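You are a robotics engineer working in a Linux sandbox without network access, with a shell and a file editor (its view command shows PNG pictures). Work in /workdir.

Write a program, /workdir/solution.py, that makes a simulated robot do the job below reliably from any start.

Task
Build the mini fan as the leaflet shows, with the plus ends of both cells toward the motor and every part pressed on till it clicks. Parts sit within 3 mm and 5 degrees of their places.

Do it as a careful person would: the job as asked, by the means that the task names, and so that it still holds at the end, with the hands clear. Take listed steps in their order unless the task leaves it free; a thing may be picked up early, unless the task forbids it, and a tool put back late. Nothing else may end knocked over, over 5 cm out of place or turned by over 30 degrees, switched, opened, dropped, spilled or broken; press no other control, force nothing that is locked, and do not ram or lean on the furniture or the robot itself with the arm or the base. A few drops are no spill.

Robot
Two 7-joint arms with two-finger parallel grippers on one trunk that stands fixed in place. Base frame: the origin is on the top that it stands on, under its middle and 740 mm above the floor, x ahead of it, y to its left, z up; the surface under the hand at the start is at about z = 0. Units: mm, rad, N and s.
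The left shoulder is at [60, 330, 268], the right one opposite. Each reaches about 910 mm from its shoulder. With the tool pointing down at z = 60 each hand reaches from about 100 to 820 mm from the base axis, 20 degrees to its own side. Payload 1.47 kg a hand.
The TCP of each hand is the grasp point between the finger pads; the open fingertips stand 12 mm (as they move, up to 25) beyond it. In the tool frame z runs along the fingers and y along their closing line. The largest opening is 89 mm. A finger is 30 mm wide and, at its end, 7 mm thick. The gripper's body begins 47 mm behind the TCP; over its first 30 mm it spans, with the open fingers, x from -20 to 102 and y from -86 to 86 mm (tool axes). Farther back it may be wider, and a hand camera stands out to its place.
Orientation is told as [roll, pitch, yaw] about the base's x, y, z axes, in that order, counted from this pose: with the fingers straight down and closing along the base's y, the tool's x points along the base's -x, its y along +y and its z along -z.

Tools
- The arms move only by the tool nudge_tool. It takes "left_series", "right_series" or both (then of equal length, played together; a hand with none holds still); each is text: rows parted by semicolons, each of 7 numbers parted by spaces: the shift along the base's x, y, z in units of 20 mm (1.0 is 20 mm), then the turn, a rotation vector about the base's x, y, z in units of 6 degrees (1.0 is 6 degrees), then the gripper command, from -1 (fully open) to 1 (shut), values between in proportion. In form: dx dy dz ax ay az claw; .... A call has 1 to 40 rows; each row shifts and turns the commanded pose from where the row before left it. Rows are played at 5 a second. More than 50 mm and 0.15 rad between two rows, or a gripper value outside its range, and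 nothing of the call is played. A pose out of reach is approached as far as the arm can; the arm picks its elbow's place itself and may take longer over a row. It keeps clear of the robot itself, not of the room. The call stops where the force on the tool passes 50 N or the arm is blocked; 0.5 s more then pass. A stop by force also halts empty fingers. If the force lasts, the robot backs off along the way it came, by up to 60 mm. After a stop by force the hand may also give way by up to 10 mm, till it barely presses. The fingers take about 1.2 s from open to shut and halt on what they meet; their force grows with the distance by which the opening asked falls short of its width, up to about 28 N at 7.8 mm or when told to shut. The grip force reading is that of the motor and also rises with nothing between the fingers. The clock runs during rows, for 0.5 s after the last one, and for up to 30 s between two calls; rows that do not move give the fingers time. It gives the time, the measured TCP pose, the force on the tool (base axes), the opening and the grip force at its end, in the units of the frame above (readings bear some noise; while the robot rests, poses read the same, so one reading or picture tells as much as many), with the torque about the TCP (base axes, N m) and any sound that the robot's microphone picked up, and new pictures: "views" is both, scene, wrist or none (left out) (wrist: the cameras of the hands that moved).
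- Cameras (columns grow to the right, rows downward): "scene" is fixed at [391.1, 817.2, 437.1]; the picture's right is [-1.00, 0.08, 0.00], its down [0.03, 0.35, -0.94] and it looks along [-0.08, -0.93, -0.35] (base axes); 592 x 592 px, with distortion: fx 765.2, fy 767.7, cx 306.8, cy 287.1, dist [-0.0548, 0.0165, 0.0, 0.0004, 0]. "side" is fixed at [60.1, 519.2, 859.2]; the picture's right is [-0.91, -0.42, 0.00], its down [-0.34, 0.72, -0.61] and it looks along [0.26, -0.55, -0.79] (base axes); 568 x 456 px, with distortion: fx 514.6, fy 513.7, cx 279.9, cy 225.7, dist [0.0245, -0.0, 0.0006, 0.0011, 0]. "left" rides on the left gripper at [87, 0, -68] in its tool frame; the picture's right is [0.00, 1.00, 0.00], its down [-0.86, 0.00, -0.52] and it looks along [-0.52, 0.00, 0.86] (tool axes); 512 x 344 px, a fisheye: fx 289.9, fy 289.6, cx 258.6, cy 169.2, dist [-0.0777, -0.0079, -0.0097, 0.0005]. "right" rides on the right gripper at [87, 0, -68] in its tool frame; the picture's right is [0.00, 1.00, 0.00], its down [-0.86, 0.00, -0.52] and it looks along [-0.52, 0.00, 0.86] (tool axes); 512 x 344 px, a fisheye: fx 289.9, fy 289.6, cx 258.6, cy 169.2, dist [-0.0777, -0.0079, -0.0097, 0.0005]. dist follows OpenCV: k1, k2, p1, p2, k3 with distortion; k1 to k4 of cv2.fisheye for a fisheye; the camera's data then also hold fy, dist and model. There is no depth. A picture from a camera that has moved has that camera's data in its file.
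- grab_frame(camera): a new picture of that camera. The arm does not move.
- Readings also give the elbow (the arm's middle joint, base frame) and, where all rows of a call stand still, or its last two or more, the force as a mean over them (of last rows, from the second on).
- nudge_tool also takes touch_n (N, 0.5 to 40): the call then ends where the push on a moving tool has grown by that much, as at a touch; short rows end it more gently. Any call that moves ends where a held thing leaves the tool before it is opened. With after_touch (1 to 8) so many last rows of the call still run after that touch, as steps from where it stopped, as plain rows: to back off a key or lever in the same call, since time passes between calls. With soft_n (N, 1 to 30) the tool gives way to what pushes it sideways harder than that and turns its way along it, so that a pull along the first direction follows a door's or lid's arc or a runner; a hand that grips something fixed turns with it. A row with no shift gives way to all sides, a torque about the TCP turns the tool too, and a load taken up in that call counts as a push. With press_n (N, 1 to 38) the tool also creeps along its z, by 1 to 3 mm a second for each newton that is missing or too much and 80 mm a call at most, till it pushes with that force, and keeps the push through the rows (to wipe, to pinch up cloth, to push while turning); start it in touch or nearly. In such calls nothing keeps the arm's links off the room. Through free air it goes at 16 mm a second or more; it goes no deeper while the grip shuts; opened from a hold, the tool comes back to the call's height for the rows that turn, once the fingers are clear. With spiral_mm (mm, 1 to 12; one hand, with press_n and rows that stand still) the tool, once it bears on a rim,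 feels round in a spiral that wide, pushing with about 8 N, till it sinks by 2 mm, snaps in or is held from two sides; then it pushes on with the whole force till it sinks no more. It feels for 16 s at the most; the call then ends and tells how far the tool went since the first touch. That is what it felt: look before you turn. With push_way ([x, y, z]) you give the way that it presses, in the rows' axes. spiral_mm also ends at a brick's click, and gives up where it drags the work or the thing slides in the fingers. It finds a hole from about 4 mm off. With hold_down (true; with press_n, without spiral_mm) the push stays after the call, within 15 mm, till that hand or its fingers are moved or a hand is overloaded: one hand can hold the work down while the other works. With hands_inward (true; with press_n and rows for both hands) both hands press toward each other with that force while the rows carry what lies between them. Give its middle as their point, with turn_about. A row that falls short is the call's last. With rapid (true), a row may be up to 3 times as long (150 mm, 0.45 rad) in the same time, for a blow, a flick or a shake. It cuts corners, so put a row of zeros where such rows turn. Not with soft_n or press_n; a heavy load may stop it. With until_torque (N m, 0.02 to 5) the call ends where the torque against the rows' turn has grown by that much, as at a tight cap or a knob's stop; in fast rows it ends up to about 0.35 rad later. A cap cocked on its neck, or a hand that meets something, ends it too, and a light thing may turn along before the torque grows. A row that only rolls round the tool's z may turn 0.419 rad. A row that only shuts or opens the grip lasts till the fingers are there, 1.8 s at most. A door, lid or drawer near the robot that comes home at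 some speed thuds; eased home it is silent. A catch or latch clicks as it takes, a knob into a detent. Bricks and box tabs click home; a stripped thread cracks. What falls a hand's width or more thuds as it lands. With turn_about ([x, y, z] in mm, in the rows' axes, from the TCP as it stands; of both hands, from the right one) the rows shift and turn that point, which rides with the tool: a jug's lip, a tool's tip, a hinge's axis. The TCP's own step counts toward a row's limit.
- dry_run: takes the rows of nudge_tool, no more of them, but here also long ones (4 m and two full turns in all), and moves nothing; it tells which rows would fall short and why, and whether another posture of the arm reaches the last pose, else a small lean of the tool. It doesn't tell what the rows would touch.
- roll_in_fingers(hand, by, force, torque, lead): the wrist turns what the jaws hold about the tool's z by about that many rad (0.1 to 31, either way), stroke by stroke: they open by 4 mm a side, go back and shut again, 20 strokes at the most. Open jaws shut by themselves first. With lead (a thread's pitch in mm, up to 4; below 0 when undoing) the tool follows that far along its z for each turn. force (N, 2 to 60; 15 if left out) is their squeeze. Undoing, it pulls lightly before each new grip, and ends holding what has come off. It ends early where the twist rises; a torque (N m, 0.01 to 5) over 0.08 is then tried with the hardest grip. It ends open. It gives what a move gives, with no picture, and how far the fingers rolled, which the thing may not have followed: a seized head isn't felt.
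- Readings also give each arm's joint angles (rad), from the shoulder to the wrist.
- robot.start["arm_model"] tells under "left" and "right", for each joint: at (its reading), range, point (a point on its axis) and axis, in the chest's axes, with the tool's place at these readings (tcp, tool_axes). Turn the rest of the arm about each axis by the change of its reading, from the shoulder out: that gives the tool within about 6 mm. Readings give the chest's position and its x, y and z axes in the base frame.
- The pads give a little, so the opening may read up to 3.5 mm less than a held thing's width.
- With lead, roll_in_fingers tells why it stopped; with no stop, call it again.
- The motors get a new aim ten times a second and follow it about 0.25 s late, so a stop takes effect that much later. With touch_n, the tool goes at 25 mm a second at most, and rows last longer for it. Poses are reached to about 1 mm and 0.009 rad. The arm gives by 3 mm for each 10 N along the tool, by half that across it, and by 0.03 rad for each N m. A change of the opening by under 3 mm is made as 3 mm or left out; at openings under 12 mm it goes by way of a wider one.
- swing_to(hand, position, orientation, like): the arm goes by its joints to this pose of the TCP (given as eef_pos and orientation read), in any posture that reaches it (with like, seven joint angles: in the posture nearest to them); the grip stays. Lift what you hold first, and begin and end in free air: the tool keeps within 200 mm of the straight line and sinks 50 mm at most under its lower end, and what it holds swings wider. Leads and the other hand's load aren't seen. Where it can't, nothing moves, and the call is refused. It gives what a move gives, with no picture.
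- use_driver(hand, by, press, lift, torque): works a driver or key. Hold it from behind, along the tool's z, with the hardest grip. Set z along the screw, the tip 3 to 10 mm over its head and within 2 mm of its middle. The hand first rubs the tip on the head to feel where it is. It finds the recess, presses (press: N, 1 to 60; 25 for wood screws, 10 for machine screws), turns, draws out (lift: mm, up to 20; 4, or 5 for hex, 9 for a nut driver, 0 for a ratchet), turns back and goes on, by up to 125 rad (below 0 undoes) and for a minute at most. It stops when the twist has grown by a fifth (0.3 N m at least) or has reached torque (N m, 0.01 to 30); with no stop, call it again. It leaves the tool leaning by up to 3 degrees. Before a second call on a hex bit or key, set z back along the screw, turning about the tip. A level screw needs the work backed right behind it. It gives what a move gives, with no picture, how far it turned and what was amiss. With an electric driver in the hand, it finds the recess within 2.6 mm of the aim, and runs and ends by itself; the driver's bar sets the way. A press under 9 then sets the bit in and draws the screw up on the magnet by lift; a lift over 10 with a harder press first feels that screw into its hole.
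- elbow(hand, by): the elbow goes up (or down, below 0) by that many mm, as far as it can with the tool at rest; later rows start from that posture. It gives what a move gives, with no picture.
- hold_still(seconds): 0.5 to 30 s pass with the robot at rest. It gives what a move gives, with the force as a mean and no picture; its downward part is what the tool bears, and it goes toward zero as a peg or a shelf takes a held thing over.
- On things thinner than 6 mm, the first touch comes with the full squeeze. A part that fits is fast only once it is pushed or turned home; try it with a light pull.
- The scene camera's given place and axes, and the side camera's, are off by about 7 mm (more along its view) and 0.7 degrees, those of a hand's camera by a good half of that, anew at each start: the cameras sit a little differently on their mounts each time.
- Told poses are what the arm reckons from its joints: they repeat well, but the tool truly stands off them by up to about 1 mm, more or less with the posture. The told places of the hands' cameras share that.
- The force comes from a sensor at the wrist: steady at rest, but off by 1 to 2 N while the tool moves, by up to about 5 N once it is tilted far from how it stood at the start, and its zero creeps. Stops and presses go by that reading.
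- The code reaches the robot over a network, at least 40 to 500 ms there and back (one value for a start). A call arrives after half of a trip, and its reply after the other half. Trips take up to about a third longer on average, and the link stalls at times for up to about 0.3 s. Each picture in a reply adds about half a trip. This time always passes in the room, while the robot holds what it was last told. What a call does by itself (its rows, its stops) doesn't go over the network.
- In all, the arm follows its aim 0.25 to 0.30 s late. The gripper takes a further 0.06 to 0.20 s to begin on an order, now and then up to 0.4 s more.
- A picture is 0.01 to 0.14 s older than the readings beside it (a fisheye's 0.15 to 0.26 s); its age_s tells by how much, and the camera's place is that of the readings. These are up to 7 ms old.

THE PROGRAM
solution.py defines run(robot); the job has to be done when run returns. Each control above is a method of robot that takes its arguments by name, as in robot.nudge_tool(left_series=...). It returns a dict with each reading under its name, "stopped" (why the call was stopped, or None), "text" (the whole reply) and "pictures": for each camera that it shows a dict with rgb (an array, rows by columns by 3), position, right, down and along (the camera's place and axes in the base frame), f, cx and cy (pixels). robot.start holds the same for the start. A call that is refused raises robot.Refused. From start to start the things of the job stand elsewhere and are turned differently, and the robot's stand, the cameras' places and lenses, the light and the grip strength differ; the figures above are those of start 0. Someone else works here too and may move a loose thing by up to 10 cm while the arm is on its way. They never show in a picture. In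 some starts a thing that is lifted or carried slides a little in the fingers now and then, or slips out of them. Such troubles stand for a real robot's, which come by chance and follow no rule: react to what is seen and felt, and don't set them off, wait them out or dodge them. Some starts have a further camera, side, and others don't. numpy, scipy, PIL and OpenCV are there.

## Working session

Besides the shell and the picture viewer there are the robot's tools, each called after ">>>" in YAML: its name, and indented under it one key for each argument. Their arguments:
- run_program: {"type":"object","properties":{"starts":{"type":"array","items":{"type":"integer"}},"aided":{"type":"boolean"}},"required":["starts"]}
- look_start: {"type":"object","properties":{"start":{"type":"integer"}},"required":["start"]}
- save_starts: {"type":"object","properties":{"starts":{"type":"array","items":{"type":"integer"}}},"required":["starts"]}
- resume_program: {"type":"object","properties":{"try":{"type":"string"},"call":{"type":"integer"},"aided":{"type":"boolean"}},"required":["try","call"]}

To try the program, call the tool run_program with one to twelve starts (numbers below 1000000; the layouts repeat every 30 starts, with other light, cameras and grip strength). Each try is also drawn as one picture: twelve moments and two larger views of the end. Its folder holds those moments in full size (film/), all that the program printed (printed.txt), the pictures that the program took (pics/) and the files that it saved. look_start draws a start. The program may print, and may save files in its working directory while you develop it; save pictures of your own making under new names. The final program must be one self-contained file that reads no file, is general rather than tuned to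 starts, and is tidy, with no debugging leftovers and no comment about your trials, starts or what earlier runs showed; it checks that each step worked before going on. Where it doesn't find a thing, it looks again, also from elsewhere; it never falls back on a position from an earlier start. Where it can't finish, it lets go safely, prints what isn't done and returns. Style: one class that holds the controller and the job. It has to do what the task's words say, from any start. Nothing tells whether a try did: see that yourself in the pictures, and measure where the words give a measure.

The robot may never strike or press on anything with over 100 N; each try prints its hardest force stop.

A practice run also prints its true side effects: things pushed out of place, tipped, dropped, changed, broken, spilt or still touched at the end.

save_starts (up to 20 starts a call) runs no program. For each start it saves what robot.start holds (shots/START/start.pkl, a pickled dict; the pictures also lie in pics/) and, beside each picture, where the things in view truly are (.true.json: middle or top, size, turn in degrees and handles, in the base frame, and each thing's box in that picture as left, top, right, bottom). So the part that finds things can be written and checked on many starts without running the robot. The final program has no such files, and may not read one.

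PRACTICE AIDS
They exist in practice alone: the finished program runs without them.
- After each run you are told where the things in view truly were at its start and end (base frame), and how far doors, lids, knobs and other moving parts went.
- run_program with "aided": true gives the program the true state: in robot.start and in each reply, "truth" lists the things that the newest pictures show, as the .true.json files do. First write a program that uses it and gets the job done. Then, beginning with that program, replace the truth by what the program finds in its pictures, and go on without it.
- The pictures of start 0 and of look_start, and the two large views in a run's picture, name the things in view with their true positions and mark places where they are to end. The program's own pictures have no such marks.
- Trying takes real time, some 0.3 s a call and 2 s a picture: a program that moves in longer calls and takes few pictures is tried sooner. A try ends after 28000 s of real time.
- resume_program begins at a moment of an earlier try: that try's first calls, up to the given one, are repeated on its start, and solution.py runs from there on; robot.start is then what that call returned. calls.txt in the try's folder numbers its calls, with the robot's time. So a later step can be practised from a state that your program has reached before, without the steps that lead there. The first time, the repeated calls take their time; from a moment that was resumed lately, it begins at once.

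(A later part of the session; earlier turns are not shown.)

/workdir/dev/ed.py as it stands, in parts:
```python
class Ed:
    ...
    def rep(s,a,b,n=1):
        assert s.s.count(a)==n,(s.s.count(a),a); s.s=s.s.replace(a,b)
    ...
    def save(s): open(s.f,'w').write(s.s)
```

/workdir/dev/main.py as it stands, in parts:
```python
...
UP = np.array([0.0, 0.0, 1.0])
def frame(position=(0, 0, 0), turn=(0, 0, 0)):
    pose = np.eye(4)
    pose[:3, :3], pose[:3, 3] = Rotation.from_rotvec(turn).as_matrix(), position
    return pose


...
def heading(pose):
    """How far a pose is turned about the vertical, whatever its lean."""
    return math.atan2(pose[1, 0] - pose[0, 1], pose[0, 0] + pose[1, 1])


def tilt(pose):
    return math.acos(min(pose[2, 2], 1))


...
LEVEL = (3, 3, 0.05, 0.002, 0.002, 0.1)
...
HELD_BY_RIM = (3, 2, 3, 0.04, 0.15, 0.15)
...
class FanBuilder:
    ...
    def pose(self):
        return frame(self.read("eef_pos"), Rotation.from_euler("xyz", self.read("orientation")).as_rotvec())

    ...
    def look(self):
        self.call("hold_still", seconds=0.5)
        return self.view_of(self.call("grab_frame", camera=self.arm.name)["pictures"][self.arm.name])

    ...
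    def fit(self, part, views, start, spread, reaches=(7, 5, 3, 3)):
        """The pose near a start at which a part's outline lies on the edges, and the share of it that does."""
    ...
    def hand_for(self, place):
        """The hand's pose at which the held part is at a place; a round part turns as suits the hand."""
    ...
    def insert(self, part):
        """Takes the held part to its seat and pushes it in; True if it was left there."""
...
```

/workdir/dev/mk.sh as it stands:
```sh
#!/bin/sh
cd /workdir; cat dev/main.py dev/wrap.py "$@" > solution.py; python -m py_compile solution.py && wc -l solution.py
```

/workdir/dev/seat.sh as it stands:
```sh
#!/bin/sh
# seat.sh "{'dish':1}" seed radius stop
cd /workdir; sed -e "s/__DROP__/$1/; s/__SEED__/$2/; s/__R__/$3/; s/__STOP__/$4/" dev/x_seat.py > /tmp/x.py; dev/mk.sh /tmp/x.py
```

```bash
cd /workdir && cat dev/x_seat.py; for s in 105 102 106; do echo == $s; grep -E "^[0-9.]+ (push dish|press dish|sits dish|insert dish)|pic [0-9]+ 1_" runs/064_start$s/log.txt | cut -c1-700 | tail -22; done
```

```text
# practice only: lets go of parts over their seats
import zlib
def TEST(b):
    rng = np.random.default_rng(zlib.crc32(np.array(b.robot.start['left_joint angles']).tobytes()) + __SEED__)
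    left = dict(__DROP__); insert = b.insert; build = b.build_in
    def dropping(part):
        if left.get(part.name):
            left[part.name] -= 1
            a, r = rng.uniform(0, 6.28), rng.uniform(1, __R__)
            off = [r * math.cos(a), r * math.sin(a), 0]
            if b.carry(b.hand_for(b.seat(part) @ frame(off))):
                b.grip(min(part.width + 8, 88)); b.grip(0); b.held = None
                L('SPOILED', part.name, np.round(off, 1))
            return False
        return insert(part)
    def short(part):
        if len(b.done) >= __STOP__: raise RuntimeError('end of test')
        build(part)
    b.insert = dropping; b.build_in = short
    b.run()
== 105
573.6    pic 66 1_inspect [([295.0, 13.0, 50.0], -93.0, 20, 35.0)] ['STICK [308.0, 94.0] -94.0 t20 z25.0']
579.9    pic 67 1_overview [([295.0, 13.0, 50.0], -93.0, 20, 35.0)] ['STICK [308.0, 94.0] -94.0 t20 z25.0']
583.7    pic 68 1_survey [([295.0, 13.0, 50.0], -93.0, 20, 35.0)] ['STICK [308.0, 94.0] -94.0 t20 z25.0']
586.6    pic 69 1_survey [([295.0, 13.0, 50.0], -93.0, 20, 35.0)] ['STICK [308.0, 94.0] -94.0 t20 z25.0']
586.6 sits dish P(295.9,13.2,44.1|18.7,0.1,-93.2) => False 
593.9    pic 70 1_pick [([295.0, 13.0, 50.0], -93.0, 20, 35.0)] ['STICK [308.0, 94.0] -94.0 t20 z25.0']
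597.1    pic 71 1_pick [([294.0, 13.0, 50.0], -94.0, 20, 35.0)] ['STICK [308.0, 95.0] -94.0 t20 z25.0']
601.9    pic 72 1_check_hold [([302.0, 15.0, 86.0], -90.0, 1, 79.0)] ['STICK [307.0, 95.0] -90.0 t0 z25.0']
611.6 push dish P(302.7,14.5,64.8|-0.5,1.2,-90.0) 7 => 9.42 11.7:0 9.8:1 9.8:3(0.1,-0.1|-0,-1|0.05,0.03) 9.7:4(0.1,-0.2|-1,-0|0.07,0.05) 9.6:6(0.1,-0.2|-2,-1|0.02,0.10) 9.4:8(-0.1,-0.2|-1,-1|0.00,0.08) 9.6:1
612.7    pic 73 1_check_hold [([303.0, 14.0, 57.0], -90.0, 0, 51.0)] ['STICK [307.0, 95.0] -90.0 t0 z25.0']
616.2 push dish P(302.7,14.5,64.8|-0.5,1.2,-90.0) 7 => 9.62 9.3:4(0.4,-0.1|-1,-2|0.02,0.03) 9.3:5(0.3,-0.2|-0,-1|0.03,0.01) 9.6:7(0.3,-0.3|-1,-1|0.02,0.05) 9.5:0
620.0    pic 74 1_check_hold [([303.0, 14.0, 78.0], -90.0, 0, 72.0)] ['STICK [307.0, 95.0] -90.0 t0 z25.0']
631.0 push dish P(302.7,14.5,64.8|-0.5,1.2,-90.0) 7 => 4.22 12.9:0 10.6:0 10.0:2(0.9,0.5|0,-0|0.06,0.01) 7.4:0 6.6:-0 6.5:0 5.4:0 4.2:0 3.2:0
632.1    pic 75 1_check_hold [([303.0, 14.0, 51.0], -90.0, 1, 45.0)] ['STICK [308.0, 96.0] -90.0 t0 z25.0']
637.4 push dish P(302.7,14.5,64.8|-0.5,1.2,-90.0) 7 => 0.42 2.1:-0 0.7:2(0.1,-0.3|-1,-3|0.06,0.05) 0.6:4(-0.1,-0.4|0,-2|0.10,0.06) 0.5:5(-0.2,-0.5|0,-1|0.13,0.09) 0.4:8(-0.2,-0.5|-0,-2|0.11,0.08) 0.8:0
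640.2 insert dish => True 
646.9    pic 76 1_inspect [([302.0, 14.0, 48.0], -90.0, 0, 42.0)] ['STICK [308.0, 96.0] -90.0 t0 z25.0']
646.9 sits dish P(302.2,13.6,41.7|-0.2,0.3,-88.7) => True 
665.4 push dish P(302.3,14.2,75.6|0.0,0.0,-90.0) 28 => 0.47 6.3:-0 5.1:-0 3.0:-0 1.5:1 2.2:6(0.2,1.1|-0,-0|0.14,0.01) 0.8:7(0.3,0.8|0,1|0.12,0.00) 0.8:8(0.6,0.8|-1,0|0.09,0.11) 1.5:14(0.9,1.1|-1,-2|0.01,0.04) 0.5:14(0.3,0.7|0,-1|0.04,0.04) 0.9:-0
667.0 press dish => None 
672.4    pic 77 1_inspect [([303.0, 14.0, 47.0], -90.0, 0, 41.0)] ['STICK [308.0, 96.0] -90.0 t0 z25.0']
672.4 sits dish P(302.6,13.7,40.7|-0.3,0.6,-89.2) => True 
== 102
315.9    pic 42 1_survey [([269.0, -153.0, 31.0], -88.0, 0, 25.0)] ['STICK [357.0, 45.0] -90.0 t0 z25.0']
318.9    pic 43 1_survey [([269.0, -153.0, 31.0], -88.0, 0, 25.0)] ['STICK [357.0, 45.0] -90.0 t0 z25.0']
318.9 sits dish P(269.5,-152.3,25.3|0.0,0.0,-87.9) => False 
324.8    pic 44 1_pick [([269.0, -153.0, 31.0], -88.0, 0, 25.0)] ['STICK [357.0, 45.0] -90.0 t0 z25.0']
328.0    pic 45 1_pick [([269.0, -153.0, 31.0], -88.0, 0, 25.0)] ['STICK [357.0, 45.0] -90.0 t0 z25.0']
343.3    pic 46 1_overview [([352.0, -44.0, 52.0], -90.0, 33, 31.0)] ['STICK [357.0, 45.0] -90.0 t0 z25.0']
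346.9    pic 47 1_survey [([352.0, -44.0, 52.0], -90.0, 33, 31.0)] ['STICK [357.0, 45.0] -90.0 t0 z25.0']
349.9    pic 48 1_survey [([352.0, -44.0, 52.0], -90.0, 33, 31.0)] ['STICK [357.0, 45.0] -90.0 t0 z25.0']
349.9 sits dish P(352.7,-40.9,47.0|-0.5,33.0,-91.0) => False 
358.3    pic 49 1_pick [([352.0, -44.0, 52.0], -90.0, 33, 31.0)] ['STICK [357.0, 45.0] -90.0 t0 z25.0']
361.5    pic 50 1_pick [([352.0, -44.0, 52.0], -90.0, 33, 31.0)] ['STICK [357.0, 45.0] -90.0 t0 z25.0']
366.3    pic 51 1_check_hold [([352.0, -36.0, 89.0], -90.0, 1, 83.0)] ['STICK [357.0, 45.0] -90.0 t0 z25.0']
373.4 push dish P(352.0,-35.9,64.9|-0.7,0.9,-90.4) 7 => 4.71 12.4:-0 10.2:-0 9.6:0 6.1:-0 4.7:0 4.8:0
374.5    pic 52 1_check_hold [([351.0, -36.0, 52.0], -90.0, 1, 46.0)] ['STICK [357.0, 46.0] -90.0 t1 z25.0']
379.4 push dish P(352.0,-35.9,64.9|-0.7,0.9,-90.4) 7 => 0.71 2.6:-0 1.1:1 0.9:3(0.2,0.1|-0,-0|0.00,0.06) 0.8:6(0.2,0.1|-2,0|0.01,0.09) 0.7:9(0.2,0.1|-2,-0|-0.02,0.07) 0.9:2(0.5,0.0|-2,-0|0.06,0.05)
382.2 insert dish => True 
388.9    pic 53 1_inspect [([352.0, -36.0, 48.0], -90.0, 0, 42.0)] ['STICK [357.0, 46.0] -90.0 t0 z25.0']
388.9 sits dish P(352.4,-36.2,41.8|-0.2,0.4,-89.9) => True 
404.5 push dish P(352.1,-35.7,75.8|0.0,0.0,-90.0) 28 => 0.47 7.2:0 4.9:0 3.0:0 1.5:1 1.5:2(0.5,-0.2|-0,0|0.03,0.00) 1.3:5(0.5,-0.2|-1,-1|0.05,0.02) 1.2:6(0.5,-0.2|-1,0|0.07,0.04) 0.7:10(0.4,-0.0|-0,-1|0.03,0.07) 0.6:12(0.4,0.1|-0,-1|0.00,0.10) 0.5:11(-0.1,-0.3|0,1|0.05,0.09) 0.9:0
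406.1 press dish => None 
411.4    pic 54 1_inspect [([352.0, -36.0, 47.0], -90.0, 0, 41.0)] ['STICK [357.0, 46.0] -90.0 t0 z25.0']
411.4 sits dish P(352.6,-36.3,41.3|0.2,0.4,-89.8) => True 
== 106
326.4    pic 40 1_survey [([356.0, -37.0, 53.0], -92.0, 32, 32.0)] ['STICK [357.0, 45.0] -90.0 t0 z25.0']
326.4 sits dish P(352.6,-36.6,47.4|-31.9,-0.6,-91.3) => False 
337.5    pic 41 1_pick [([356.0, -37.0, 53.0], -92.0, 32, 32.0)] ['STICK [357.0, 45.0] -90.0 t0 z25.0']
340.8    pic 42 1_pick [([356.0, -37.0, 53.0], -92.0, 32, 33.0)] ['STICK [357.0, 45.0] -90.0 t0 z25.0']
353.6 insert dish => False 
360.9    pic 43 1_overview [([436.0, -19.0, 31.0], -91.0, 0, 25.0)] ['STICK [357.0, 45.0] -90.0 t0 z25.0']
364.5    pic 44 1_survey [([436.0, -19.0, 31.0], -91.0, 0, 25.0)] ['STICK [357.0, 45.0] -90.0 t0 z25.0']
367.6    pic 45 1_survey [([436.0, -19.0, 31.0], -91.0, 0, 25.0)] ['STICK [357.0, 45.0] -90.0 t0 z25.0']
367.6 sits dish P(436.1,-18.5,25.6|0.0,0.0,-90.8) => False 
373.9    pic 46 1_pick [([436.0, -19.0, 31.0], -91.0, 0, 25.0)] ['STICK [357.0, 45.0] -90.0 t0 z25.0']
377.2    pic 47 1_pick [([436.0, -19.0, 31.0], -91.0, 0, 25.0)] ['STICK [357.0, 45.0] -90.0 t0 z25.0']
382.2    pic 48 1_check_hold [([353.0, -36.0, 77.0], -90.0, 0, 71.0)] ['STICK [357.0, 45.0] -90.0 t0 z25.0']
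391.9 push dish P(353.0,-35.6,66.5|-0.0,1.6,-89.5) 7 => 9.19 13.1:-0 10.9:0 10.4:3(0.5,0.5|-1,-0|-0.14,-0.02) 9.7:4(-0.2,-0.3|-1,0|-0.13,-0.05) 9.4:6(-0.2,-0.2|-2,-2|-0.19,0.04) 9.2:8(-0.4,-0.2|-1,-0|-0.14,0.08) 9.8:0
393.0    pic 49 1_check_hold [([353.0, -36.0, 58.0], -89.0, 0, 52.0)] ['STICK [357.0, 45.0] -90.0 t0 z25.0']
405.4 push dish P(353.0,-35.6,66.5|-0.0,1.6,-89.5) 7 => 0.09 9.3:3(-0.1,-0.1|-2,0|-0.09,0.00) 6.9:-0 5.3:-0 4.2:0 3.2:0 3.3:-0 2.3:0 1.1:0 0.3:3(-0.3,-0.2|-0,-1|-0.07,-0.01) 0.3:2(-0.2,-0.2|0,-1|-0.02,0.02) 0.2:5(-0.3,-0.1|1,-1|-0.11,-0.01) 0.2:6(-0.3,-0.2|0,-0|-0.05,0.01) 0.1:10(-0.2,-0.1|-1,-1|-0.10,0.03) 0.3:1
408.4 insert dish => True 
415.0    pic 50 1_inspect [([353.0, -36.0, 48.0], -89.0, 0, 42.0)] ['STICK [357.0, 46.0] -90.0 t0 z25.0']
415.0 sits dish P(352.3,-36.3,42.0|-0.3,0.5,-89.5) => True 
434.1 push dish P(352.1,-35.7,76.1|0.0,0.0,-90.0) 28 => -1.03 6.8:-0 4.6:0 2.2:0 1.5:3(0.2,0.1|-1,1|-0.11,-0.09) 1.4:4(0.2,-0.2|-0,0|-0.10,-0.18) 1.4:5(0.1,-0.2|-0,0|-0.05,-0.13) 1.3:6(0.2,-0.1|-1,-0|-0.13,-0.12) 1.0:10(0.5,-0.2|-0,-0|-0.07,-0.11) 0.7:12(0.7,0.0|-1,-0|-0.13,-0.06) 0.7:13(0.7,0.0|-0,0|-0.09,-0.08) -1.0:14(0.6,0.0|-0,1|-0.07,-0.09) -0.0:2(-0.4,-0.4|-1,0|-0.05,-0.11)
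435.8 press dish => None 
441.3    pic 51 1_inspect [([353.0, -37.0, 47.0], -89.0, 0, 41.0)] ['STICK [358.0, 45.0] -90.0 t0 z25.0']
441.3 sits dish P(353.1,-36.3,41.3|-0.4,0.8,-89.9) => True 
```

```bash
cd /workdir && grep -E "^[0-9.]+ (push |press |sits |insert |pick )|pic [0-9]+ [01]_(inspect|check)|SPOILED|!!" runs/064_start105/log.txt | cut -c1-520 | sed -n 1,60p
```

```text
120.5 sits motor P(229.4,-94.8,25.1|0.0,-0.0,-90.3) => False 
130.6 pick motor P(229.4,-94.8,25.1|0.0,-0.0,-90.3) => True P(0.3,-0.0,-42.0|-0.0,0.1,0.0) P(229.7,-94.3,67.1|0.2,-0.1,-90.4) w15.2 True
137.1 SPOILED motor [-1.3  4.3  0. ]
163.9 pick motor~18 P(251.4,-9.1,32.8|-0.0,0.0,107.3) => True P(-1.4,-0.5,-20.9|0.1,0.2,-179.1) P(251.0,-9.1,53.7|0.1,0.2,-72.8) w20.1 False
174.6    !! nudge_tool stopped in row 10 (right hand): the force on the tool changed by as much as was asked; the commanded pose now lies on the row's line, as far along as the tool got
209.7 pick motor~18 P(267.3,-38.6,32.8|0.0,0.0,-92.0) => True P(-0.4,-0.7,-20.3|0.0,0.1,-0.0) P(267.0,-38.8,53.1|0.1,-0.1,-92.1) w20.1 True
212.5    !! swing_to heard: thud
212.5    !! swing_to stopped (right hand): the held thing left the tool; the commanded pose is now the measured one
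244.2 pick motor~18 P(380.0,-100.9,32.8|0.0,0.0,-149.8) => True P(0.3,0.5,-20.0|0.0,-0.1,-0.0) P(380.0,-100.7,52.8|-0.2,0.1,-149.9) w20.1 True
285.5    !! nudge_tool stopped in row 7 (left hand): the force on the tool changed by as much as was asked; the commanded pose now lies on the row's line, as far along as the tool got
308.8 sits motor P(390.5,-0.6,25.2|-0.0,-0.0,-87.9) => False 
317.8 pick motor P(390.5,-0.6,25.2|-0.0,-0.0,-87.9) => True P(0.4,-0.7,-41.9|-0.0,0.1,-180.0) P(390.9,-0.7,67.1|0.2,0.1,92.3) w15.2 True
322.5    pic 40 0_check_hold [([303.0, 14.0, 77.0], -91.0, 0, 59.0)] ['STICK [308.0, 95.0] -90.0 t0 z25.0']
340.3    !! nudge_tool heard: snap
342.0 push motor P(303.1,14.1,70.1|-0.0,0.1,90.3) 22 => -0.20 12.8:0 11.1:2(0.3,-0.6|-0,0|0.01,0.03) 11.0:2(0.0,0.2|-1,-1|-0.03,0.05) 11.0:5(0.1,0.1|-2,1|0.07,0.02) 10.9:6(-0.2,0.2|-0,-0|0.06,0.01) 5.4:0(-1.7,1.0|0,-2|-0.08,0.02) 4.9:0 4.1:0 2.9:0 1.7:0 1.4:2(-0.5,0.2|-0,0|0.04,-0.03) 1.3:3(-0.4,0.2|-0,0|0.04,-0.02) 1.2:4(-0.6,0.3|1,-0|0.03,-0.01) 1.0:7(-0.4,0.4|-1,0|0.05,0.05) 0.9:8(-0.4,0.3|-0,1|0.08,0.02) 0.8:12(-0.3,0.2|-1,1|0.04,0.02) 0.7:13(-0.4,0.2|0,0|-0.01,-0.03) -0.2:16(-0.6,-0.1|-1,1|0.05,0.03) -0.1:2(-0
344.9 insert motor => True 
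351.7    pic 41 0_inspect [([302.0, 13.0, 45.0], -90.0, 0, 28.0)] ['STICK [307.0, 95.0] -90.0 t0 z25.0']
351.7 sits motor P(303.1,14.6,26.6|0.1,0.4,-89.2) => True 
369.6    pic 43 1_inspect [([235.0, -170.0, 31.0], -90.0, 0, 25.0)] ['STICK [307.0, 95.0] -90.0 t0 z25.0']
377.3 sits dish P(234.6,-169.9,25.1|-0.0,0.0,-89.5) => False 
386.8 pick dish P(234.6,-169.9,25.1|-0.0,0.0,-89.5) => True P(-0.5,-0.2,-23.7|0.2,0.4,-0.6) P(234.9,-169.9,48.8|-0.2,-0.3,-89.3) w58.1 True
394.5 SPOILED dish [-1.1 -0.8  0. ]
410.0 sits dish P(302.2,16.6,48.2|0.6,-26.3,-90.1) => False 
421.5 pick dish P(302.2,16.6,48.2|0.6,-26.3,-90.1) => True P(0.8,-0.8,-26.1|-2.1,0.9,-1.6) P(301.9,27.3,70.2|0.7,-26.6,-90.1) w58.1 True
426.3    pic 53 1_check_hold [([303.0, 15.0, 87.0], -88.0, 1, 81.0)] ['STICK [307.0, 95.0] -90.0 t0 z25.0']
434.4 push dish P(302.0,13.6,66.9|1.6,0.1,-89.2) 7 => 4.37 12.2:0 11.2:0 9.4:3(0.5,0.4|-0,-0|0.03,0.08) 9.3:3(0.3,0.2|-0,-0|0.05,0.08) 9.2:5(0.3,0.2|-1,-1|0.01,0.11) 4.4:0 5.0:-0
435.5    pic 54 1_check_hold [([302.0, 13.0, 53.0], -90.0, 0, 47.0)] ['STICK [307.0, 94.0] -90.0 t0 z25.0']
441.5 push dish P(302.0,13.6,66.9|1.6,0.1,-89.2) 7 => 0.17 2.8:0 0.6:-0 0.2:3(0.0,0.1|0,-1|0.11,0.05) 0.1:4(-0.2,-0.0|-0,-0|0.09,0.07) 0.1:5(-0.1,-0.1|0,-0|0.05,0.07) 0.2:10(-0.2,-0.0|-1,-2|0.04,0.10) 0.5:1
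444.2 insert dish => True 
450.6    pic 55 1_inspect [([302.0, 14.0, 48.0], -90.0, 0, 42.0)] ['STICK [307.0, 96.0] -90.0 t0 z25.0']
450.6 sits dish P(302.4,13.7,41.5|-0.1,0.4,-89.1) => True 
465.7 push dish P(302.4,14.2,75.6|0.0,0.0,-90.0) 28 => -4.93 6.6:-0 5.3:-0 3.0:0 1.6:2(0.2,-0.1|1,0|0.05,0.02) 1.5:3(0.2,-0.1|0,-0|0.04,0.06) 1.4:5(0.4,0.0|0,-1|0.03,0.07) 1.2:6(0.2,-0.1|0,-0|0.07,0.07) 1.1:8(0.1,-0.1|0,-1|0.03,0.08) -4.9:1 -4.8:0
467.4 press dish => None 
472.8    pic 56 1_inspect [([300.0, 12.0, 50.0], -90.0, 14, 37.0)] ['STICK [307.0, 95.0] -90.0 t14 z25.0']
472.8 sits dish P(300.6,11.6,43.0|9.4,0.5,-92.8) => False 
485.9 sits dish P(300.3,12.4,43.8|13.6,0.0,-89.4) => False 
495.2 pick dish P(300.3,12.4,43.8|13.6,0.0,-89.4) => True P(0.6,0.2,-24.5|-0.7,-1.0,-0.5) P(294.7,12.7,67.3|13.7,0.0,-89.3) w58.1 True
499.6    pic 62 1_check_hold [([302.0, 13.0, 84.0], -90.0, 1, 77.0)] ['STICK [307.0, 94.0] -89.0 t14 z24.0']
510.9 push dish P(301.5,12.5,65.7|0.7,1.0,-88.8) 7 => 4.03 12.4:0 11.2:2(0.2,0.1|-0,-1|0.06,0.04) 9.9:0 9.3:1(-0.2,-0.1|-1,-0|0.08,0.05) 8.0:1 7.4:1(-0.3,-0.8|-1,-0|0.06,0.00) 6.8:4(-0.2,-0.4|-1,-1|0.05,0.02) 6.6:4(-0.4,-0.2|0,-1|0.03,-0.03) 6.3:5(-0.4,-0.2|0,-0|0.07,0.00) 4.0:5(-0.7,-1.1|-1,-1|0.12,-0.03) 4.3:1
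511.9    pic 63 1_check_hold [([301.0, 12.0, 53.0], -89.0, 1, 46.0)] ['STICK [307.0, 94.0] -90.0 t8 z25.0']
518.0 push dish P(301.5,12.5,65.7|0.7,1.0,-88.8) 7 => 2.03 4.1:3(-0.3,-1.1|-1,-2|0.10,-0.03) 4.0:4(-0.1,-1.0|-1,-2|0.11,-0.03) 3.1:4(0.2,-1.3|0,-0|0.12,-0.04) 2.2:5(0.6,-1.4|0,-2|0.09,-0.08) 2.1:6(0.5,-1.4|1,-1|0.10,-0.07) 2.0:8(0.5,-1.3|0,-2|0.06,-0.07) 2.6:1
520.9 insert dish => True 
527.3    pic 64 1_inspect [([301.0, 13.0, 50.0], -84.0, 11, 38.0)] ['STICK [306.0, 95.0] -88.0 t11 z25.0']
527.3 sits dish P(301.8,11.8,42.8|6.6,1.5,-86.9) => True 
544.5 push dish P(302.0,12.3,75.6|0.0,0.0,-90.0) 28 => -2.63 6.7:-0 4.8:0 3.5:2(1.0,0.1|1,0|0.09,-0.09) 3.1:3(0.6,0.1|1,-0|0.07,-0.11) 2.3:3(0.1,-0.6|1,-0|0.09,-0.09) 0.4:3(0.4,-0.1|1,-0|0.11,-0.03) 0.3:4(0.5,-0.2|0,1|0.13,0.05) 0.1:5(0.3,-0.3|2,1|0.09,0.04) -0.0:7(0.5,-0.3|-0,-0|0.08,0.11) -2.6:4(-0.4,-0.2|1,0|0.08,-0.01) 0.7:8(1.2,0.7|2,-2|0.03,0.06)
546.1 press dish => None 
551.6    pic 65 1_inspect [([302.0, 14.0, 48.0], -90.0, 0, 42.0)] ['STICK [308.0, 96.0] -90.0 t0 z25.0']
551.6 sits dish P(302.3,13.5,41.7|-0.1,0.4,-89.2) => True 
566.3 push dish P(302.4,14.2,75.6|0.0,0.0,-90.0) 28 => -5.43 6.9:0 4.7:0 3.3:0 1.7:1 -0.2:2(0.5,0.0|0,-0|0.05,0.05) -0.7:4(0.1,0.1|1,-0|0.03,0.02) -0.8:4(-0.0,0.1|1,1|0.07,0.03) -1.5:5(-0.2,-0.1|-1,0|0.07,0.12) -5.4:0 -5.2:0
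568.0 press dish => None 
573.6    pic 66 1_inspect [([295.0, 13.0, 50.0], -93.0, 20, 35.0)] ['STICK [308.0, 94.0] -94.0 t20 z25.0']
586.6 sits dish P(295.9,13.2,44.1|18.7,0.1,-93.2) => False 
597.1 pick dish P(295.9,13.2,44.1|18.7,0.1,-93.2) => True P(0.8,-0.1,-23.6|0.5,-1.2,0.3) P(288.1,14.0,66.4|18.8,0.3,-93.5) w58.1 True
601.9    pic 72 1_check_hold [([302.0, 15.0, 86.0], -90.0, 1, 79.0)] ['STICK [307.0, 95.0] -90.0 t0 z25.0']
611.6 push dish P(302.7,14.5,64.8|-0.5,1.2,-90.0) 7 => 9.42 11.7:0 9.8:1 9.8:3(0.1,-0.1|-0,-1|0.05,0.03) 9.7:4(0.1,-0.2|-1,-0|0.07,0.05) 9.6:6(0.1,-0.2|-2,-1|0.02,0.10) 9.4:8(-0.1,-0.2|-1,-1|0.00,0.08) 9.6:1
612.7    pic 73 1_check_hold [([303.0, 14.0, 57.0], -90.0, 0, 51.0)] ['STICK [307.0, 95.0] -90.0 t0 z25.0']
616.2 push dish P(302.7,14.5,64.8|-0.5,1.2,-90.0) 7 => 9.62 9.3:4(0.4,-0.1|-1,-2|0.02,0.03) 9.3:5(0.3,-0.2|-0,-1|0.03,0.01) 9.6:7(0.3,-0.3|-1,-1|0.02,0.05) 9.5:0
620.0    pic 74 1_check_hold [([303.0, 14.0, 78.0], -90.0, 0, 72.0)] ['STICK [307.0, 95.0] -90.0 t0 z25.0']
631.0 push dish P(302.7,14.5,64.8|-0.5,1.2,-90.0) 7 => 4.22 12.9:0 10.6:0 10.0:2(0.9,0.5|0,-0|0.06,0.01) 7.4:0 6.6:-0 6.5:0 5.4:0 4.2:0 3.2:0
632.1    pic 75 1_check_hold [([303.0, 14.0, 51.0], -90.0, 1, 45.0)] ['STICK [308.0, 96.0] -90.0 t0 z25.0']
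```

```bash
cd /workdir && sed -n '/SPOILED dish/,$p' runs/064_start100/log.txt | grep -E "^[0-9.]+ (fit|locate|pick|land)|pic [0-9]+ 1_pick|!!" | cut -c1-220 | head -30
```

```text
428.4 locate dish [view,view] blob[351.0, -88.0]67x65 => [dish,P(351.6,-85.4,47.6|-2.6,-25.6,-91.1)] 
435.8    pic 55 1_pick [([353.0, -84.0, 53.0], -91.0, 26, 34.0)] ['STICK [357.0, -4.0] -90.0 t0 z25.0']
435.8 fit dish [view] P(351.6,-85.4,47.6|-2.6,-25.6,-91.1) [3,2,3,0.04,0.15,0.15] => [P(351.2,-88.9,46.6|-2.1,-26.1,-92.8),0.45] 
435.8 pick dish P(351.6,-85.4,47.6|-2.6,-25.6,-91.1) => False EMPTY
453.0 locate dish [view,view] blob[351.0, -88.0]67x65 => [dish,P(351.6,-85.3,47.5|-2.1,-26.5,-90.9)] 
461.3    pic 59 1_pick [([353.0, -84.0, 53.0], -91.0, 26, 34.0)] ['STICK [357.0, -4.0] -90.0 t0 z25.0']
461.3 fit dish [view] P(351.6,-85.3,47.5|-2.1,-26.5,-90.9) [3,2,3,0.04,0.15,0.15] => [P(350.9,-90.4,46.3|-2.1,-26.5,-90.4),0.37] 
461.3 pick dish P(351.6,-85.3,47.5|-2.1,-26.5,-90.9) => False EMPTY
478.7 locate dish [view,view] blob[351.0, -88.0]67x65 => [dish,P(351.5,-85.4,47.4|-2.5,-26.1,-91.1)] 
487.4    pic 63 1_pick [([353.0, -84.0, 53.0], -91.0, 26, 34.0)] ['STICK [357.0, -4.0] -90.0 t0 z25.0']
487.4 fit dish [view] P(351.5,-85.4,47.4|-2.5,-26.1,-91.1) [3,2,3,0.04,0.15,0.15] => [P(351.0,-88.6,46.5|-2.7,-26.0,-92.1),0.42] 
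487.4 pick dish P(351.5,-85.4,47.4|-2.5,-26.1,-91.1) => False EMPTY
505.3 locate dish [view,view] blob[351.0, -88.0]67x65 => [dish,P(351.5,-85.5,47.6|-2.6,-26.0,-91.2)] 
513.6    pic 67 1_pick [([353.0, -84.0, 53.0], -91.0, 26, 34.0)] ['STICK [357.0, -4.0] -90.0 t0 z25.0']
513.6 fit dish [view] P(351.5,-85.5,47.6|-2.6,-26.0,-91.2) [3,2,3,0.04,0.15,0.15] => [P(351.6,-88.1,46.6|-2.9,-26.3,-93.3),0.30] 
513.6 pick dish P(351.5,-85.5,47.6|-2.6,-26.0,-91.2) => False EMPTY
531.0 locate dish [view,view] blob[350.0, -88.0]66x66 => [dish,P(351.5,-85.3,47.9|-2.7,-25.8,-91.0)] 
540.7    pic 71 1_pick [([353.0, -84.0, 53.0], -91.0, 26, 34.0)] ['STICK [357.0, -4.0] -90.0 t0 z25.0']
540.7 fit dish [view] P(351.5,-85.3,47.9|-2.7,-25.8,-91.0) [3,2,3,0.04,0.15,0.15] => [P(352.1,-88.0,46.5|-4.8,-25.1,-86.9),0.28] 
540.7 pick dish P(351.5,-85.3,47.9|-2.7,-25.8,-91.0) => False EMPTY
557.8 locate dish [view,view] blob[351.0, -88.0]67x65 => [dish,P(351.5,-85.3,47.6|-2.4,-25.6,-91.0)] 
565.4    pic 75 1_pick [([353.0, -84.0, 53.0], -91.0, 26, 34.0)] ['STICK [357.0, -4.0] -90.0 t0 z25.0']
565.4 fit dish [view] P(351.5,-85.3,47.6|-2.4,-25.6,-91.0) [3,2,3,0.04,0.15,0.15] => [P(351.0,-88.3,46.5|-3.6,-25.7,-90.5),0.46] 
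565.4 pick dish P(351.5,-85.3,47.6|-2.4,-25.6,-91.0) => False EMPTY
583.0 locate dish [view,view] blob[351.0, -88.0]67x65 => [dish,P(351.7,-85.5,47.6|-1.8,-26.0,-91.1)] 
593.0    pic 79 1_pick [([353.0, -84.0, 53.0], -91.0, 26, 34.0)] ['STICK [357.0, -4.0] -90.0 t0 z25.0']
593.0 fit dish [view] P(351.7,-85.5,47.6|-1.8,-26.0,-91.1) [3,2,3,0.04,0.15,0.15] => [P(353.2,-88.6,45.8|-0.9,-27.8,-94.4),0.37] 
593.0 pick dish P(351.7,-85.5,47.6|-1.8,-26.0,-91.1) => False EMPTY
609.8 locate dish [view,view] blob[351.0, -88.0]67x65 => [dish,P(351.7,-85.4,47.6|-2.4,-26.0,-90.9)] 
619.9    pic 83 1_pick [([353.0, -84.0, 53.0], -91.0, 26, 34.0)] ['STICK [357.0, -4.0] -90.0 t0 z25.0']
```

```bash
cd /workdir && cat dev/ed.py && python - <<'EOF'
import sys; sys.path.insert(0,'dev')
from ed import Ed
e=Ed()
e.rep("free=None, lid=None, spokes=None, firm=22)","free=None, lid=None, spokes=None, firm=22, upright=None)")
e.rep("""    usual = dict(vars(part), shapes=shapes, rests=[0], lid=None, falls=[])
    part.falls.append(Record(upright=upright, second=second, **{**usual, **traits}))""",
"""    usual = dict(vars(part), shapes=shapes, rests=[0], lid=None, falls=[], upright=upright, second=second)
    part.falls.append(Record(**{**usual, **traits}))""")
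e.rep("firm=7, top=11.6, thumb=48)","firm=7, top=11.6, thumb=42)")
e.rep("""        hand = self.hand_for(frame([*spot, self.arm.floor + part.rests[0]], heading(self.arm.stick) * UP))
""","""        yaw = heading(self.arm.stick) if part.upright is None else self.arm.side * math.pi / 2
        hand = self.hand_for(frame([*spot, self.arm.floor + part.rests[0]], yaw * UP))
""")
e.rep("""        spread = LEVEL if tilt(pose) < 0.01 else HELD_BY_RIM
        seen, share = self.fit(part, [self.look()], pose, spread)
        if share < 0.35 or np.linalg.norm(seen[:3, 3] - pose[:3, 3]) > 3:
""","""        spread, least, most = (LEVEL, 0.35, 3) if tilt(pose) < 0.01 else (HELD_BY_RIM, 0.25, 6)
        seen, share = self.fit(part, [self.look()], pose, spread)
        if share < least or np.linalg.norm(seen[:3, 3] - pose[:3, 3]) > most:
""")
e.save()
EOF
dev/seat.sh "{}" 0 2 2; awk 'length>120' dev/main.py
```

```text
class Ed:
    def __init__(s,f='/workdir/dev/main.py'): s.f=f; s.s=open(f).read()
    def rep(s,a,b,n=1):
        assert s.s.count(a)==n,(s.s.count(a),a); s.s=s.s.replace(a,b)
    def between(s,a,b,new):
        i=s.s.index(a); j=s.s.index(b,i); s.s=s.s[:i]+new+s.s[j:]
    def save(s): open(s.f,'w').write(s.s)
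1204 solution.py
```

>>> run_program:
  starts: [105,0,1,2,3,4,5,6,7,8,9,154]
  aided: true

```text
start 105: the program ran to its end; ended at 235 s after 196 calls; force stops 0; side effects: none; picture: runs/065_start105/film.png
truly, at the start (base frame, mm): fan motor middle [230.0, -95.0, 42.0], turned -90.0 degrees; guard dish middle [235.0, -170.0, 31.0], turned -90.0 degrees; fan propeller middle [320.0, -90.0, 41.0], turned -90.0 degrees; guard cage middle [335.0, -170.0, 36.0], turned -90.0 degrees; blue cell middle [215.0, 280.0, 32.0], turned -90.0 degrees; blue cell middle [265.0, 280.0, 32.0], turned -90.0 degrees; battery cover middle [370.0, 280.0, 35.0], turned -90.0 degrees; mini fan leaflet middle [566.0, 85.0, 133.0], turned -89.0 degrees; fan stick middle [307.0, 95.0, 38.0], turned -90.0 degrees; mini fan board middle [300.0, 75.0, 21.0], turned -90.0 degrees
truly, at the end (base frame, mm): fan motor middle [303.0, 14.0, 45.0], turned -90.0 degrees; guard dish middle [303.0, 14.0, 47.0], turned -89.0 degrees; fan propeller middle [320.0, -90.0, 41.0], turned -90.0 degrees; guard cage middle [335.0, -170.0, 36.0], turned -90.0 degrees; blue cell middle [215.0, 280.0, 32.0], turned -90.0 degrees; blue cell middle [265.0, 280.0, 32.0], turned -90.0 degrees; battery cover middle [370.0, 280.0, 35.0], turned -90.0 degrees
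Stopped: end of test. Not fitted: propeller, cage, first cell, second cell, cover

start 0: the program ran to its end; ended at 250 s after 215 calls; force stops 0; side effects: none; picture: runs/065_start0/film.png
truly, at the start (base frame, mm): fan motor middle [230.0, -145.0, 42.0], turned -90.0 degrees; guard dish middle [235.0, -220.0, 31.0], turned -90.0 degrees; fan propeller middle [320.0, -140.0, 41.0], turned -90.0 degrees; guard cage middle [335.0, -220.0, 36.0], turned -90.0 degrees; blue cell middle [215.0, 230.0, 32.0], turned -90.0 degrees; blue cell middle [265.0, 230.0, 32.0], turned -90.0 degrees; battery cover middle [370.0, 230.0, 35.0], turned -90.0 degrees; mini fan leaflet middle [580.0, -24.0, 133.0], turned -90.0 degrees; fan stick middle [307.0, 45.0, 38.0], turned -90.0 degrees; mini fan board middle [300.0, 25.0, 21.0], turned -90.0 degrees
truly, at the end (base frame, mm): fan motor middle [303.0, -36.0, 45.0], turned -90.0 degrees; guard dish middle [303.0, -36.0, 47.0], turned -89.0 degrees; fan propeller middle [320.0, -140.0, 41.0], turned -90.0 degrees; guard cage middle [335.0, -220.0, 36.0], turned -90.0 degrees; blue cell middle [215.0, 230.0, 32.0], turned -90.0 degrees; blue cell middle [265.0, 230.0, 32.0], turned -90.0 degrees; battery cover middle [370.0, 230.0, 35.0], turned -90.0 degrees
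Stopped: end of test. Not fitted: propeller, cage, first cell, second cell, cover

start 1: the program ran to its end; ended at 254 s after 202 calls; force stops 0; side effects: none; picture: runs/065_start1/film.png
truly, at the start (base frame, mm): fan motor middle [280.0, -145.0, 42.0], turned -90.0 degrees; guard dish middle [285.0, -220.0, 31.0], turned -90.0 degrees; fan propeller middle [370.0, -140.0, 41.0], turned -90.0 degrees; guard cage middle [385.0, -220.0, 36.0], turned -90.0 degrees; blue cell middle [265.0, 230.0, 32.0], turned -90.0 degrees; blue cell middle [315.0, 230.0, 32.0], turned -90.0 degrees; battery cover middle [420.0, 230.0, 35.0], turned -90.0 degrees; fan stick middle [357.0, 45.0, 38.0], turned -90.0 degrees; mini fan board middle [350.0, 25.0, 21.0], turned -90.0 degrees; mini fan leaflet middle [629.0, -9.0, 133.0], turned -90.0 degrees
truly, at the end (base frame, mm): fan motor middle [353.0, -37.0, 45.0], turned -89.0 degrees; guard dish middle [353.0, -37.0, 47.0], turned -90.0 degrees; fan propeller middle [370.0, -140.0, 41.0], turned -90.0 degrees; guard cage middle [385.0, -220.0, 36.0], turned -90.0 degrees; blue cell middle [265.0, 230.0, 32.0], turned -90.0 degrees; blue cell middle [315.0, 230.0, 32.0], turned -90.0 degrees; battery cover middle [420.0, 230.0, 35.0], turned -90.0 degrees
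Stopped: end of test. Not fitted: propeller, cage, first cell, second cell, cover

start 2: the program ran to its end; ended at 241 s after 203 calls; force stops 0; side effects: none; picture: runs/065_start2/film.png
truly, at the start (base frame, mm): fan motor middle [280.0, -145.0, 42.0], turned -90.0 degrees; guard dish middle [285.0, -220.0, 31.0], turned -90.0 degrees; fan propeller middle [370.0, -140.0, 41.0], turned -90.0 degrees; guard cage middle [385.0, -220.0, 36.0], turned -90.0 degrees; blue cell middle [265.0, 230.0, 32.0], turned -90.0 degrees; blue cell middle [315.0, 230.0, 32.0], turned -90.0 degrees; battery cover middle [420.0, 230.0, 35.0], turned -90.0 degrees; mini fan leaflet middle [623.0, 23.0, 133.0], turned -87.0 degrees; fan stick middle [357.0, 45.0, 38.0], turned -90.0 degrees; mini fan board middle [350.0, 25.0, 21.0], turned -90.0 degrees
truly, at the end (base frame, mm): fan motor middle [353.0, -36.0, 45.0], turned -90.0 degrees; guard dish middle [353.0, -36.0, 47.0], turned -90.0 degrees; fan propeller middle [370.0, -140.0, 41.0], turned -90.0 degrees; guard cage middle [385.0, -220.0, 36.0], turned -90.0 degrees; blue cell middle [265.0, 230.0, 32.0], turned -90.0 degrees; blue cell middle [315.0, 230.0, 32.0], turned -90.0 degrees; battery cover middle [420.0, 230.0, 35.0], turned -90.0 degrees
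Stopped: end of test. Not fitted: propeller, cage, first cell, second cell, cover

start 3: the program ran to its end; ended at 249 s after 202 calls; force stops 0; side effects: none; picture: runs/065_start3/film.png
truly, at the start (base frame, mm): fan motor middle [280.0, -45.0, 42.0], turned -90.0 degrees; guard dish middle [285.0, -120.0, 31.0], turned -90.0 degrees; fan propeller middle [370.0, -40.0, 41.0], turned -90.0 degrees; guard cage middle [385.0, -120.0, 36.0], turned -90.0 degrees; blue cell middle [265.0, 330.0, 32.0], turned -90.0 degrees; blue cell middle [315.0, 330.0, 32.0], turned -90.0 degrees; battery cover middle [420.0, 330.0, 35.0], turned -90.0 degrees; mini fan leaflet middle [626.0, 144.0, 133.0], turned -86.0 degrees; fan stick middle [357.0, 145.0, 38.0], turned -90.0 degrees; mini fan board middle [350.0, 125.0, 21.0], turned -90.0 degrees
truly, at the end (base frame, mm): fan motor middle [352.0, 63.0, 45.0], turned -89.0 degrees; guard dish middle [352.0, 63.0, 47.0], turned -90.0 degrees; fan propeller middle [370.0, -40.0, 41.0], turned -90.0 degrees; guard cage middle [385.0, -120.0, 36.0], turned -90.0 degrees; blue cell middle [265.0, 330.0, 32.0], turned -90.0 degrees; blue cell middle [315.0, 330.0, 32.0], turned -90.0 degrees; battery cover middle [420.0, 330.0, 35.0], turned -90.0 degrees
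Stopped: end of test. Not fitted: propeller, cage, first cell, second cell, cover

start 4: the program ran to its end; ended at 252 s after 203 calls; force stops 0; side effects: none; picture: runs/065_start4/film.png
truly, at the start (base frame, mm): fan motor middle [230.0, -195.0, 42.0], turned -90.0 degrees; guard dish middle [235.0, -270.0, 31.0], turned -90.0 degrees; fan propeller middle [320.0, -190.0, 41.0], turned -90.0 degrees; guard cage middle [335.0, -270.0, 36.0], turned -90.0 degrees; blue cell middle [215.0, 180.0, 32.0], turned -90.0 degrees; blue cell middle [265.0, 180.0, 32.0], turned -90.0 degrees; battery cover middle [370.0, 180.0, 35.0], turned -90.0 degrees; mini fan leaflet middle [568.0, -94.0, 133.0], turned -87.0 degrees; fan stick middle [308.0, -5.0, 38.0], turned -90.0 degrees; mini fan board middle [300.0, -25.0, 21.0], turned -90.0 degrees
truly, at the end (base frame, mm): fan motor middle [303.0, -86.0, 45.0], turned -90.0 degrees; guard dish middle [303.0, -86.0, 47.0], turned -90.0 degrees; fan propeller middle [320.0, -190.0, 41.0], turned -90.0 degrees; guard cage middle [335.0, -270.0, 36.0], turned -90.0 degrees; blue cell middle [215.0, 180.0, 32.0], turned -90.0 degrees; blue cell middle [265.0, 180.0, 32.0], turned -90.0 degrees; battery cover middle [370.0, 180.0, 35.0], turned -90.0 degrees
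Stopped: end of test. Not fitted: propeller, cage, first cell, second cell, cover

start 5: the program ran to its end; ended at 228 s after 195 calls; force stops 0; side effects: none; picture: runs/065_start5/film.png
truly, at the start (base frame, mm): fan motor middle [280.0, -195.0, 42.0], turned -90.0 degrees; guard dish middle [285.0, -270.0, 31.0], turned -90.0 degrees; fan propeller middle [370.0, -190.0, 41.0], turned -90.0 degrees; guard cage middle [385.0, -270.0, 36.0], turned -90.0 degrees; blue cell middle [265.0, 180.0, 32.0], turned -90.0 degrees; blue cell middle [315.0, 180.0, 32.0], turned -90.0 degrees; battery cover middle [420.0, 180.0, 35.0], turned -90.0 degrees; fan stick middle [358.0, -5.0, 38.0], turned -90.0 degrees; mini fan board middle [350.0, -25.0, 21.0], turned -90.0 degrees; mini fan leaflet middle [626.0, -18.0, 133.0], turned -90.0 degrees
truly, at the end (base frame, mm): fan motor middle [353.0, -86.0, 45.0], turned -90.0 degrees; guard dish middle [353.0, -86.0, 47.0], turned -90.0 degrees; fan propeller middle [370.0, -190.0, 41.0], turned -90.0 degrees; guard cage middle [385.0, -270.0, 36.0], turned -90.0 degrees; blue cell middle [265.0, 180.0, 32.0], turned -90.0 degrees; blue cell middle [315.0, 180.0, 32.0], turned -90.0 degrees; battery cover middle [420.0, 180.0, 35.0], turned -90.0 degrees
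Stopped: end of test. Not fitted: propeller, cage, first cell, second cell, cover

start 6: the program ran to its end; ended at 293 s after 198 calls; force stops 0; side effects: none; picture: runs/065_start6/film.png
truly, at the start (base frame, mm): fan motor middle [280.0, -145.0, 42.0], turned -90.0 degrees; guard dish middle [285.0, -220.0, 31.0], turned -90.0 degrees; fan propeller middle [370.0, -140.0, 41.0], turned -90.0 degrees; guard cage middle [385.0, -220.0, 36.0], turned -90.0 degrees; blue cell middle [265.0, 230.0, 32.0], turned -90.0 degrees; blue cell middle [315.0, 230.0, 32.0], turned -90.0 degrees; battery cover middle [420.0, 230.0, 35.0], turned -90.0 degrees; fan stick middle [357.0, 45.0, 38.0], turned -90.0 degrees; mini fan board middle [350.0, 25.0, 21.0], turned -90.0 degrees; mini fan leaflet middle [615.0, 11.0, 133.0], turned -92.0 degrees
truly, at the end (base frame, mm): fan motor middle [353.0, -37.0, 45.0], turned -90.0 degrees; guard dish middle [353.0, -37.0, 47.0], turned -90.0 degrees; fan propeller middle [370.0, -140.0, 41.0], turned -90.0 degrees; guard cage middle [385.0, -220.0, 36.0], turned -90.0 degrees; blue cell middle [265.0, 230.0, 32.0], turned -90.0 degrees; blue cell middle [315.0, 230.0, 32.0], turned -90.0 degrees; battery cover middle [420.0, 230.0, 35.0], turned -90.0 degrees
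Stopped: end of test. Not fitted: propeller, cage, first cell, second cell, cover

start 7: the program ran to its end; ended at 290 s after 199 calls; force stops 0; side effects: none; picture: runs/065_start7/film.png
truly, at the start (base frame, mm): fan motor middle [280.0, -145.0, 42.0], turned -90.0 degrees; guard dish middle [285.0, -220.0, 31.0], turned -90.0 degrees; fan propeller middle [370.0, -140.0, 41.0], turned -90.0 degrees; guard cage middle [385.0, -220.0, 36.0], turned -90.0 degrees; blue cell middle [265.0, 230.0, 32.0], turned -90.0 degrees; blue cell middle [315.0, 230.0, 32.0], turned -90.0 degrees; battery cover middle [420.0, 230.0, 35.0], turned -90.0 degrees; fan stick middle [357.0, 45.0, 38.0], turned -90.0 degrees; mini fan board middle [350.0, 25.0, 21.0], turned -90.0 degrees; mini fan leaflet middle [630.0, 54.0, 133.0], turned -88.0 degrees
truly, at the end (base frame, mm): fan motor middle [353.0, -36.0, 45.0], turned -89.0 degrees; guard dish middle [353.0, -36.0, 47.0], turned -89.0 degrees; fan propeller middle [370.0, -140.0, 41.0], turned -90.0 degrees; guard cage middle [385.0, -220.0, 36.0], turned -90.0 degrees; blue cell middle [265.0, 230.0, 32.0], turned -90.0 degrees; blue cell middle [315.0, 230.0, 32.0], turned -90.0 degrees; battery cover middle [420.0, 230.0, 35.0], turned -90.0 degrees
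Stopped: end of test. Not fitted: propeller, cage, first cell, second cell, cover

start 8: the program ran to its end; ended at 276 s after 214 calls; force stops 0; side effects: none; picture: runs/065_start8/film.png
truly, at the start (base frame, mm): fan motor middle [230.0, -95.0, 42.0], turned -90.0 degrees; guard dish middle [235.0, -170.0, 31.0], turned -90.0 degrees; fan propeller middle [320.0, -90.0, 41.0], turned -90.0 degrees; guard cage middle [335.0, -170.0, 36.0], turned -90.0 degrees; blue cell middle [215.0, 280.0, 32.0], turned -90.0 degrees; blue cell middle [265.0, 280.0, 32.0], turned -90.0 degrees; battery cover middle [370.0, 280.0, 35.0], turned -90.0 degrees; mini fan leaflet middle [581.0, 119.0, 133.0], turned -90.0 degrees; fan stick middle [307.0, 95.0, 38.0], turned -90.0 degrees; mini fan board middle [300.0, 75.0, 21.0], turned -90.0 degrees
truly, at the end (base frame, mm): fan motor middle [303.0, 14.0, 45.0], turned -90.0 degrees; guard dish middle [303.0, 14.0, 47.0], turned -89.0 degrees; fan propeller middle [320.0, -90.0, 41.0], turned -90.0 degrees; guard cage middle [335.0, -170.0, 36.0], turned -90.0 degrees; blue cell middle [215.0, 280.0, 32.0], turned -90.0 degrees; blue cell middle [265.0, 280.0, 32.0], turned -90.0 degrees; battery cover middle [370.0, 280.0, 35.0], turned -90.0 degrees
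Stopped: end of test. Not fitted: propeller, cage, first cell, second cell, cover

start 9: the program ran to its end; ended at 286 s after 209 calls; force stops 0; side effects: none; picture: runs/065_start9/film.png
truly, at the start (base frame, mm): fan motor middle [280.0, -145.0, 42.0], turned -90.0 degrees; guard dish middle [285.0, -220.0, 31.0], turned -90.0 degrees; fan propeller middle [370.0, -140.0, 41.0], turned -90.0 degrees; guard cage middle [385.0, -220.0, 36.0], turned -90.0 degrees; blue cell middle [265.0, 230.0, 32.0], turned -90.0 degrees; blue cell middle [315.0, 230.0, 32.0], turned -90.0 degrees; battery cover middle [420.0, 230.0, 35.0], turned -90.0 degrees; fan stick middle [357.0, 45.0, 38.0], turned -90.0 degrees; mini fan board middle [350.0, 25.0, 21.0], turned -90.0 degrees; mini fan leaflet middle [628.0, 94.0, 133.0], turned -91.0 degrees
truly, at the end (base frame, mm): fan motor middle [352.0, -36.0, 45.0], turned -90.0 degrees; guard dish middle [352.0, -36.0, 47.0], turned -90.0 degrees; fan propeller middle [370.0, -140.0, 41.0], turned -90.0 degrees; guard cage middle [385.0, -220.0, 36.0], turned -90.0 degrees; blue cell middle [265.0, 230.0, 32.0], turned -90.0 degrees; blue cell middle [315.0, 230.0, 32.0], turned -90.0 degrees; battery cover middle [420.0, 230.0, 35.0], turned -90.0 degrees
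Stopped: end of test. Not fitted: propeller, cage, first cell, second cell, cover

start 154: the program ran to its end; ended at 231 s after 198 calls; force stops 0; side effects: none; picture: runs/065_start154/film.png
truly, at the start (base frame, mm): fan motor middle [230.0, -195.0, 42.0], turned -90.0 degrees; guard dish middle [235.0, -270.0, 31.0], turned -90.0 degrees; fan propeller middle [320.0, -190.0, 41.0], turned -90.0 degrees; guard cage middle [335.0, -270.0, 36.0], turned -90.0 degrees; blue cell middle [215.0, 180.0, 32.0], turned -90.0 degrees; blue cell middle [265.0, 180.0, 32.0], turned -90.0 degrees; battery cover middle [370.0, 180.0, 35.0], turned -90.0 degrees; mini fan leaflet middle [568.0, -94.0, 133.0], turned -87.0 degrees; fan stick middle [308.0, -5.0, 38.0], turned -90.0 degrees; mini fan board middle [300.0, -25.0, 21.0], turned -90.0 degrees
truly, at the end (base frame, mm): fan motor middle [303.0, -88.0, 45.0], turned -90.0 degrees; guard dish middle [303.0, -88.0, 47.0], turned -90.0 degrees; fan propeller middle [320.0, -190.0, 41.0], turned -90.0 degrees; guard cage middle [335.0, -270.0, 36.0], turned -90.0 degrees; blue cell middle [215.0, 180.0, 32.0], turned -90.0 degrees; blue cell middle [265.0, 180.0, 32.0], turned -90.0 degrees; battery cover middle [370.0, 180.0, 35.0], turned -90.0 degrees
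Stopped: end of test. Not fitted: propeller, cage, first cell, second cell, cover
```

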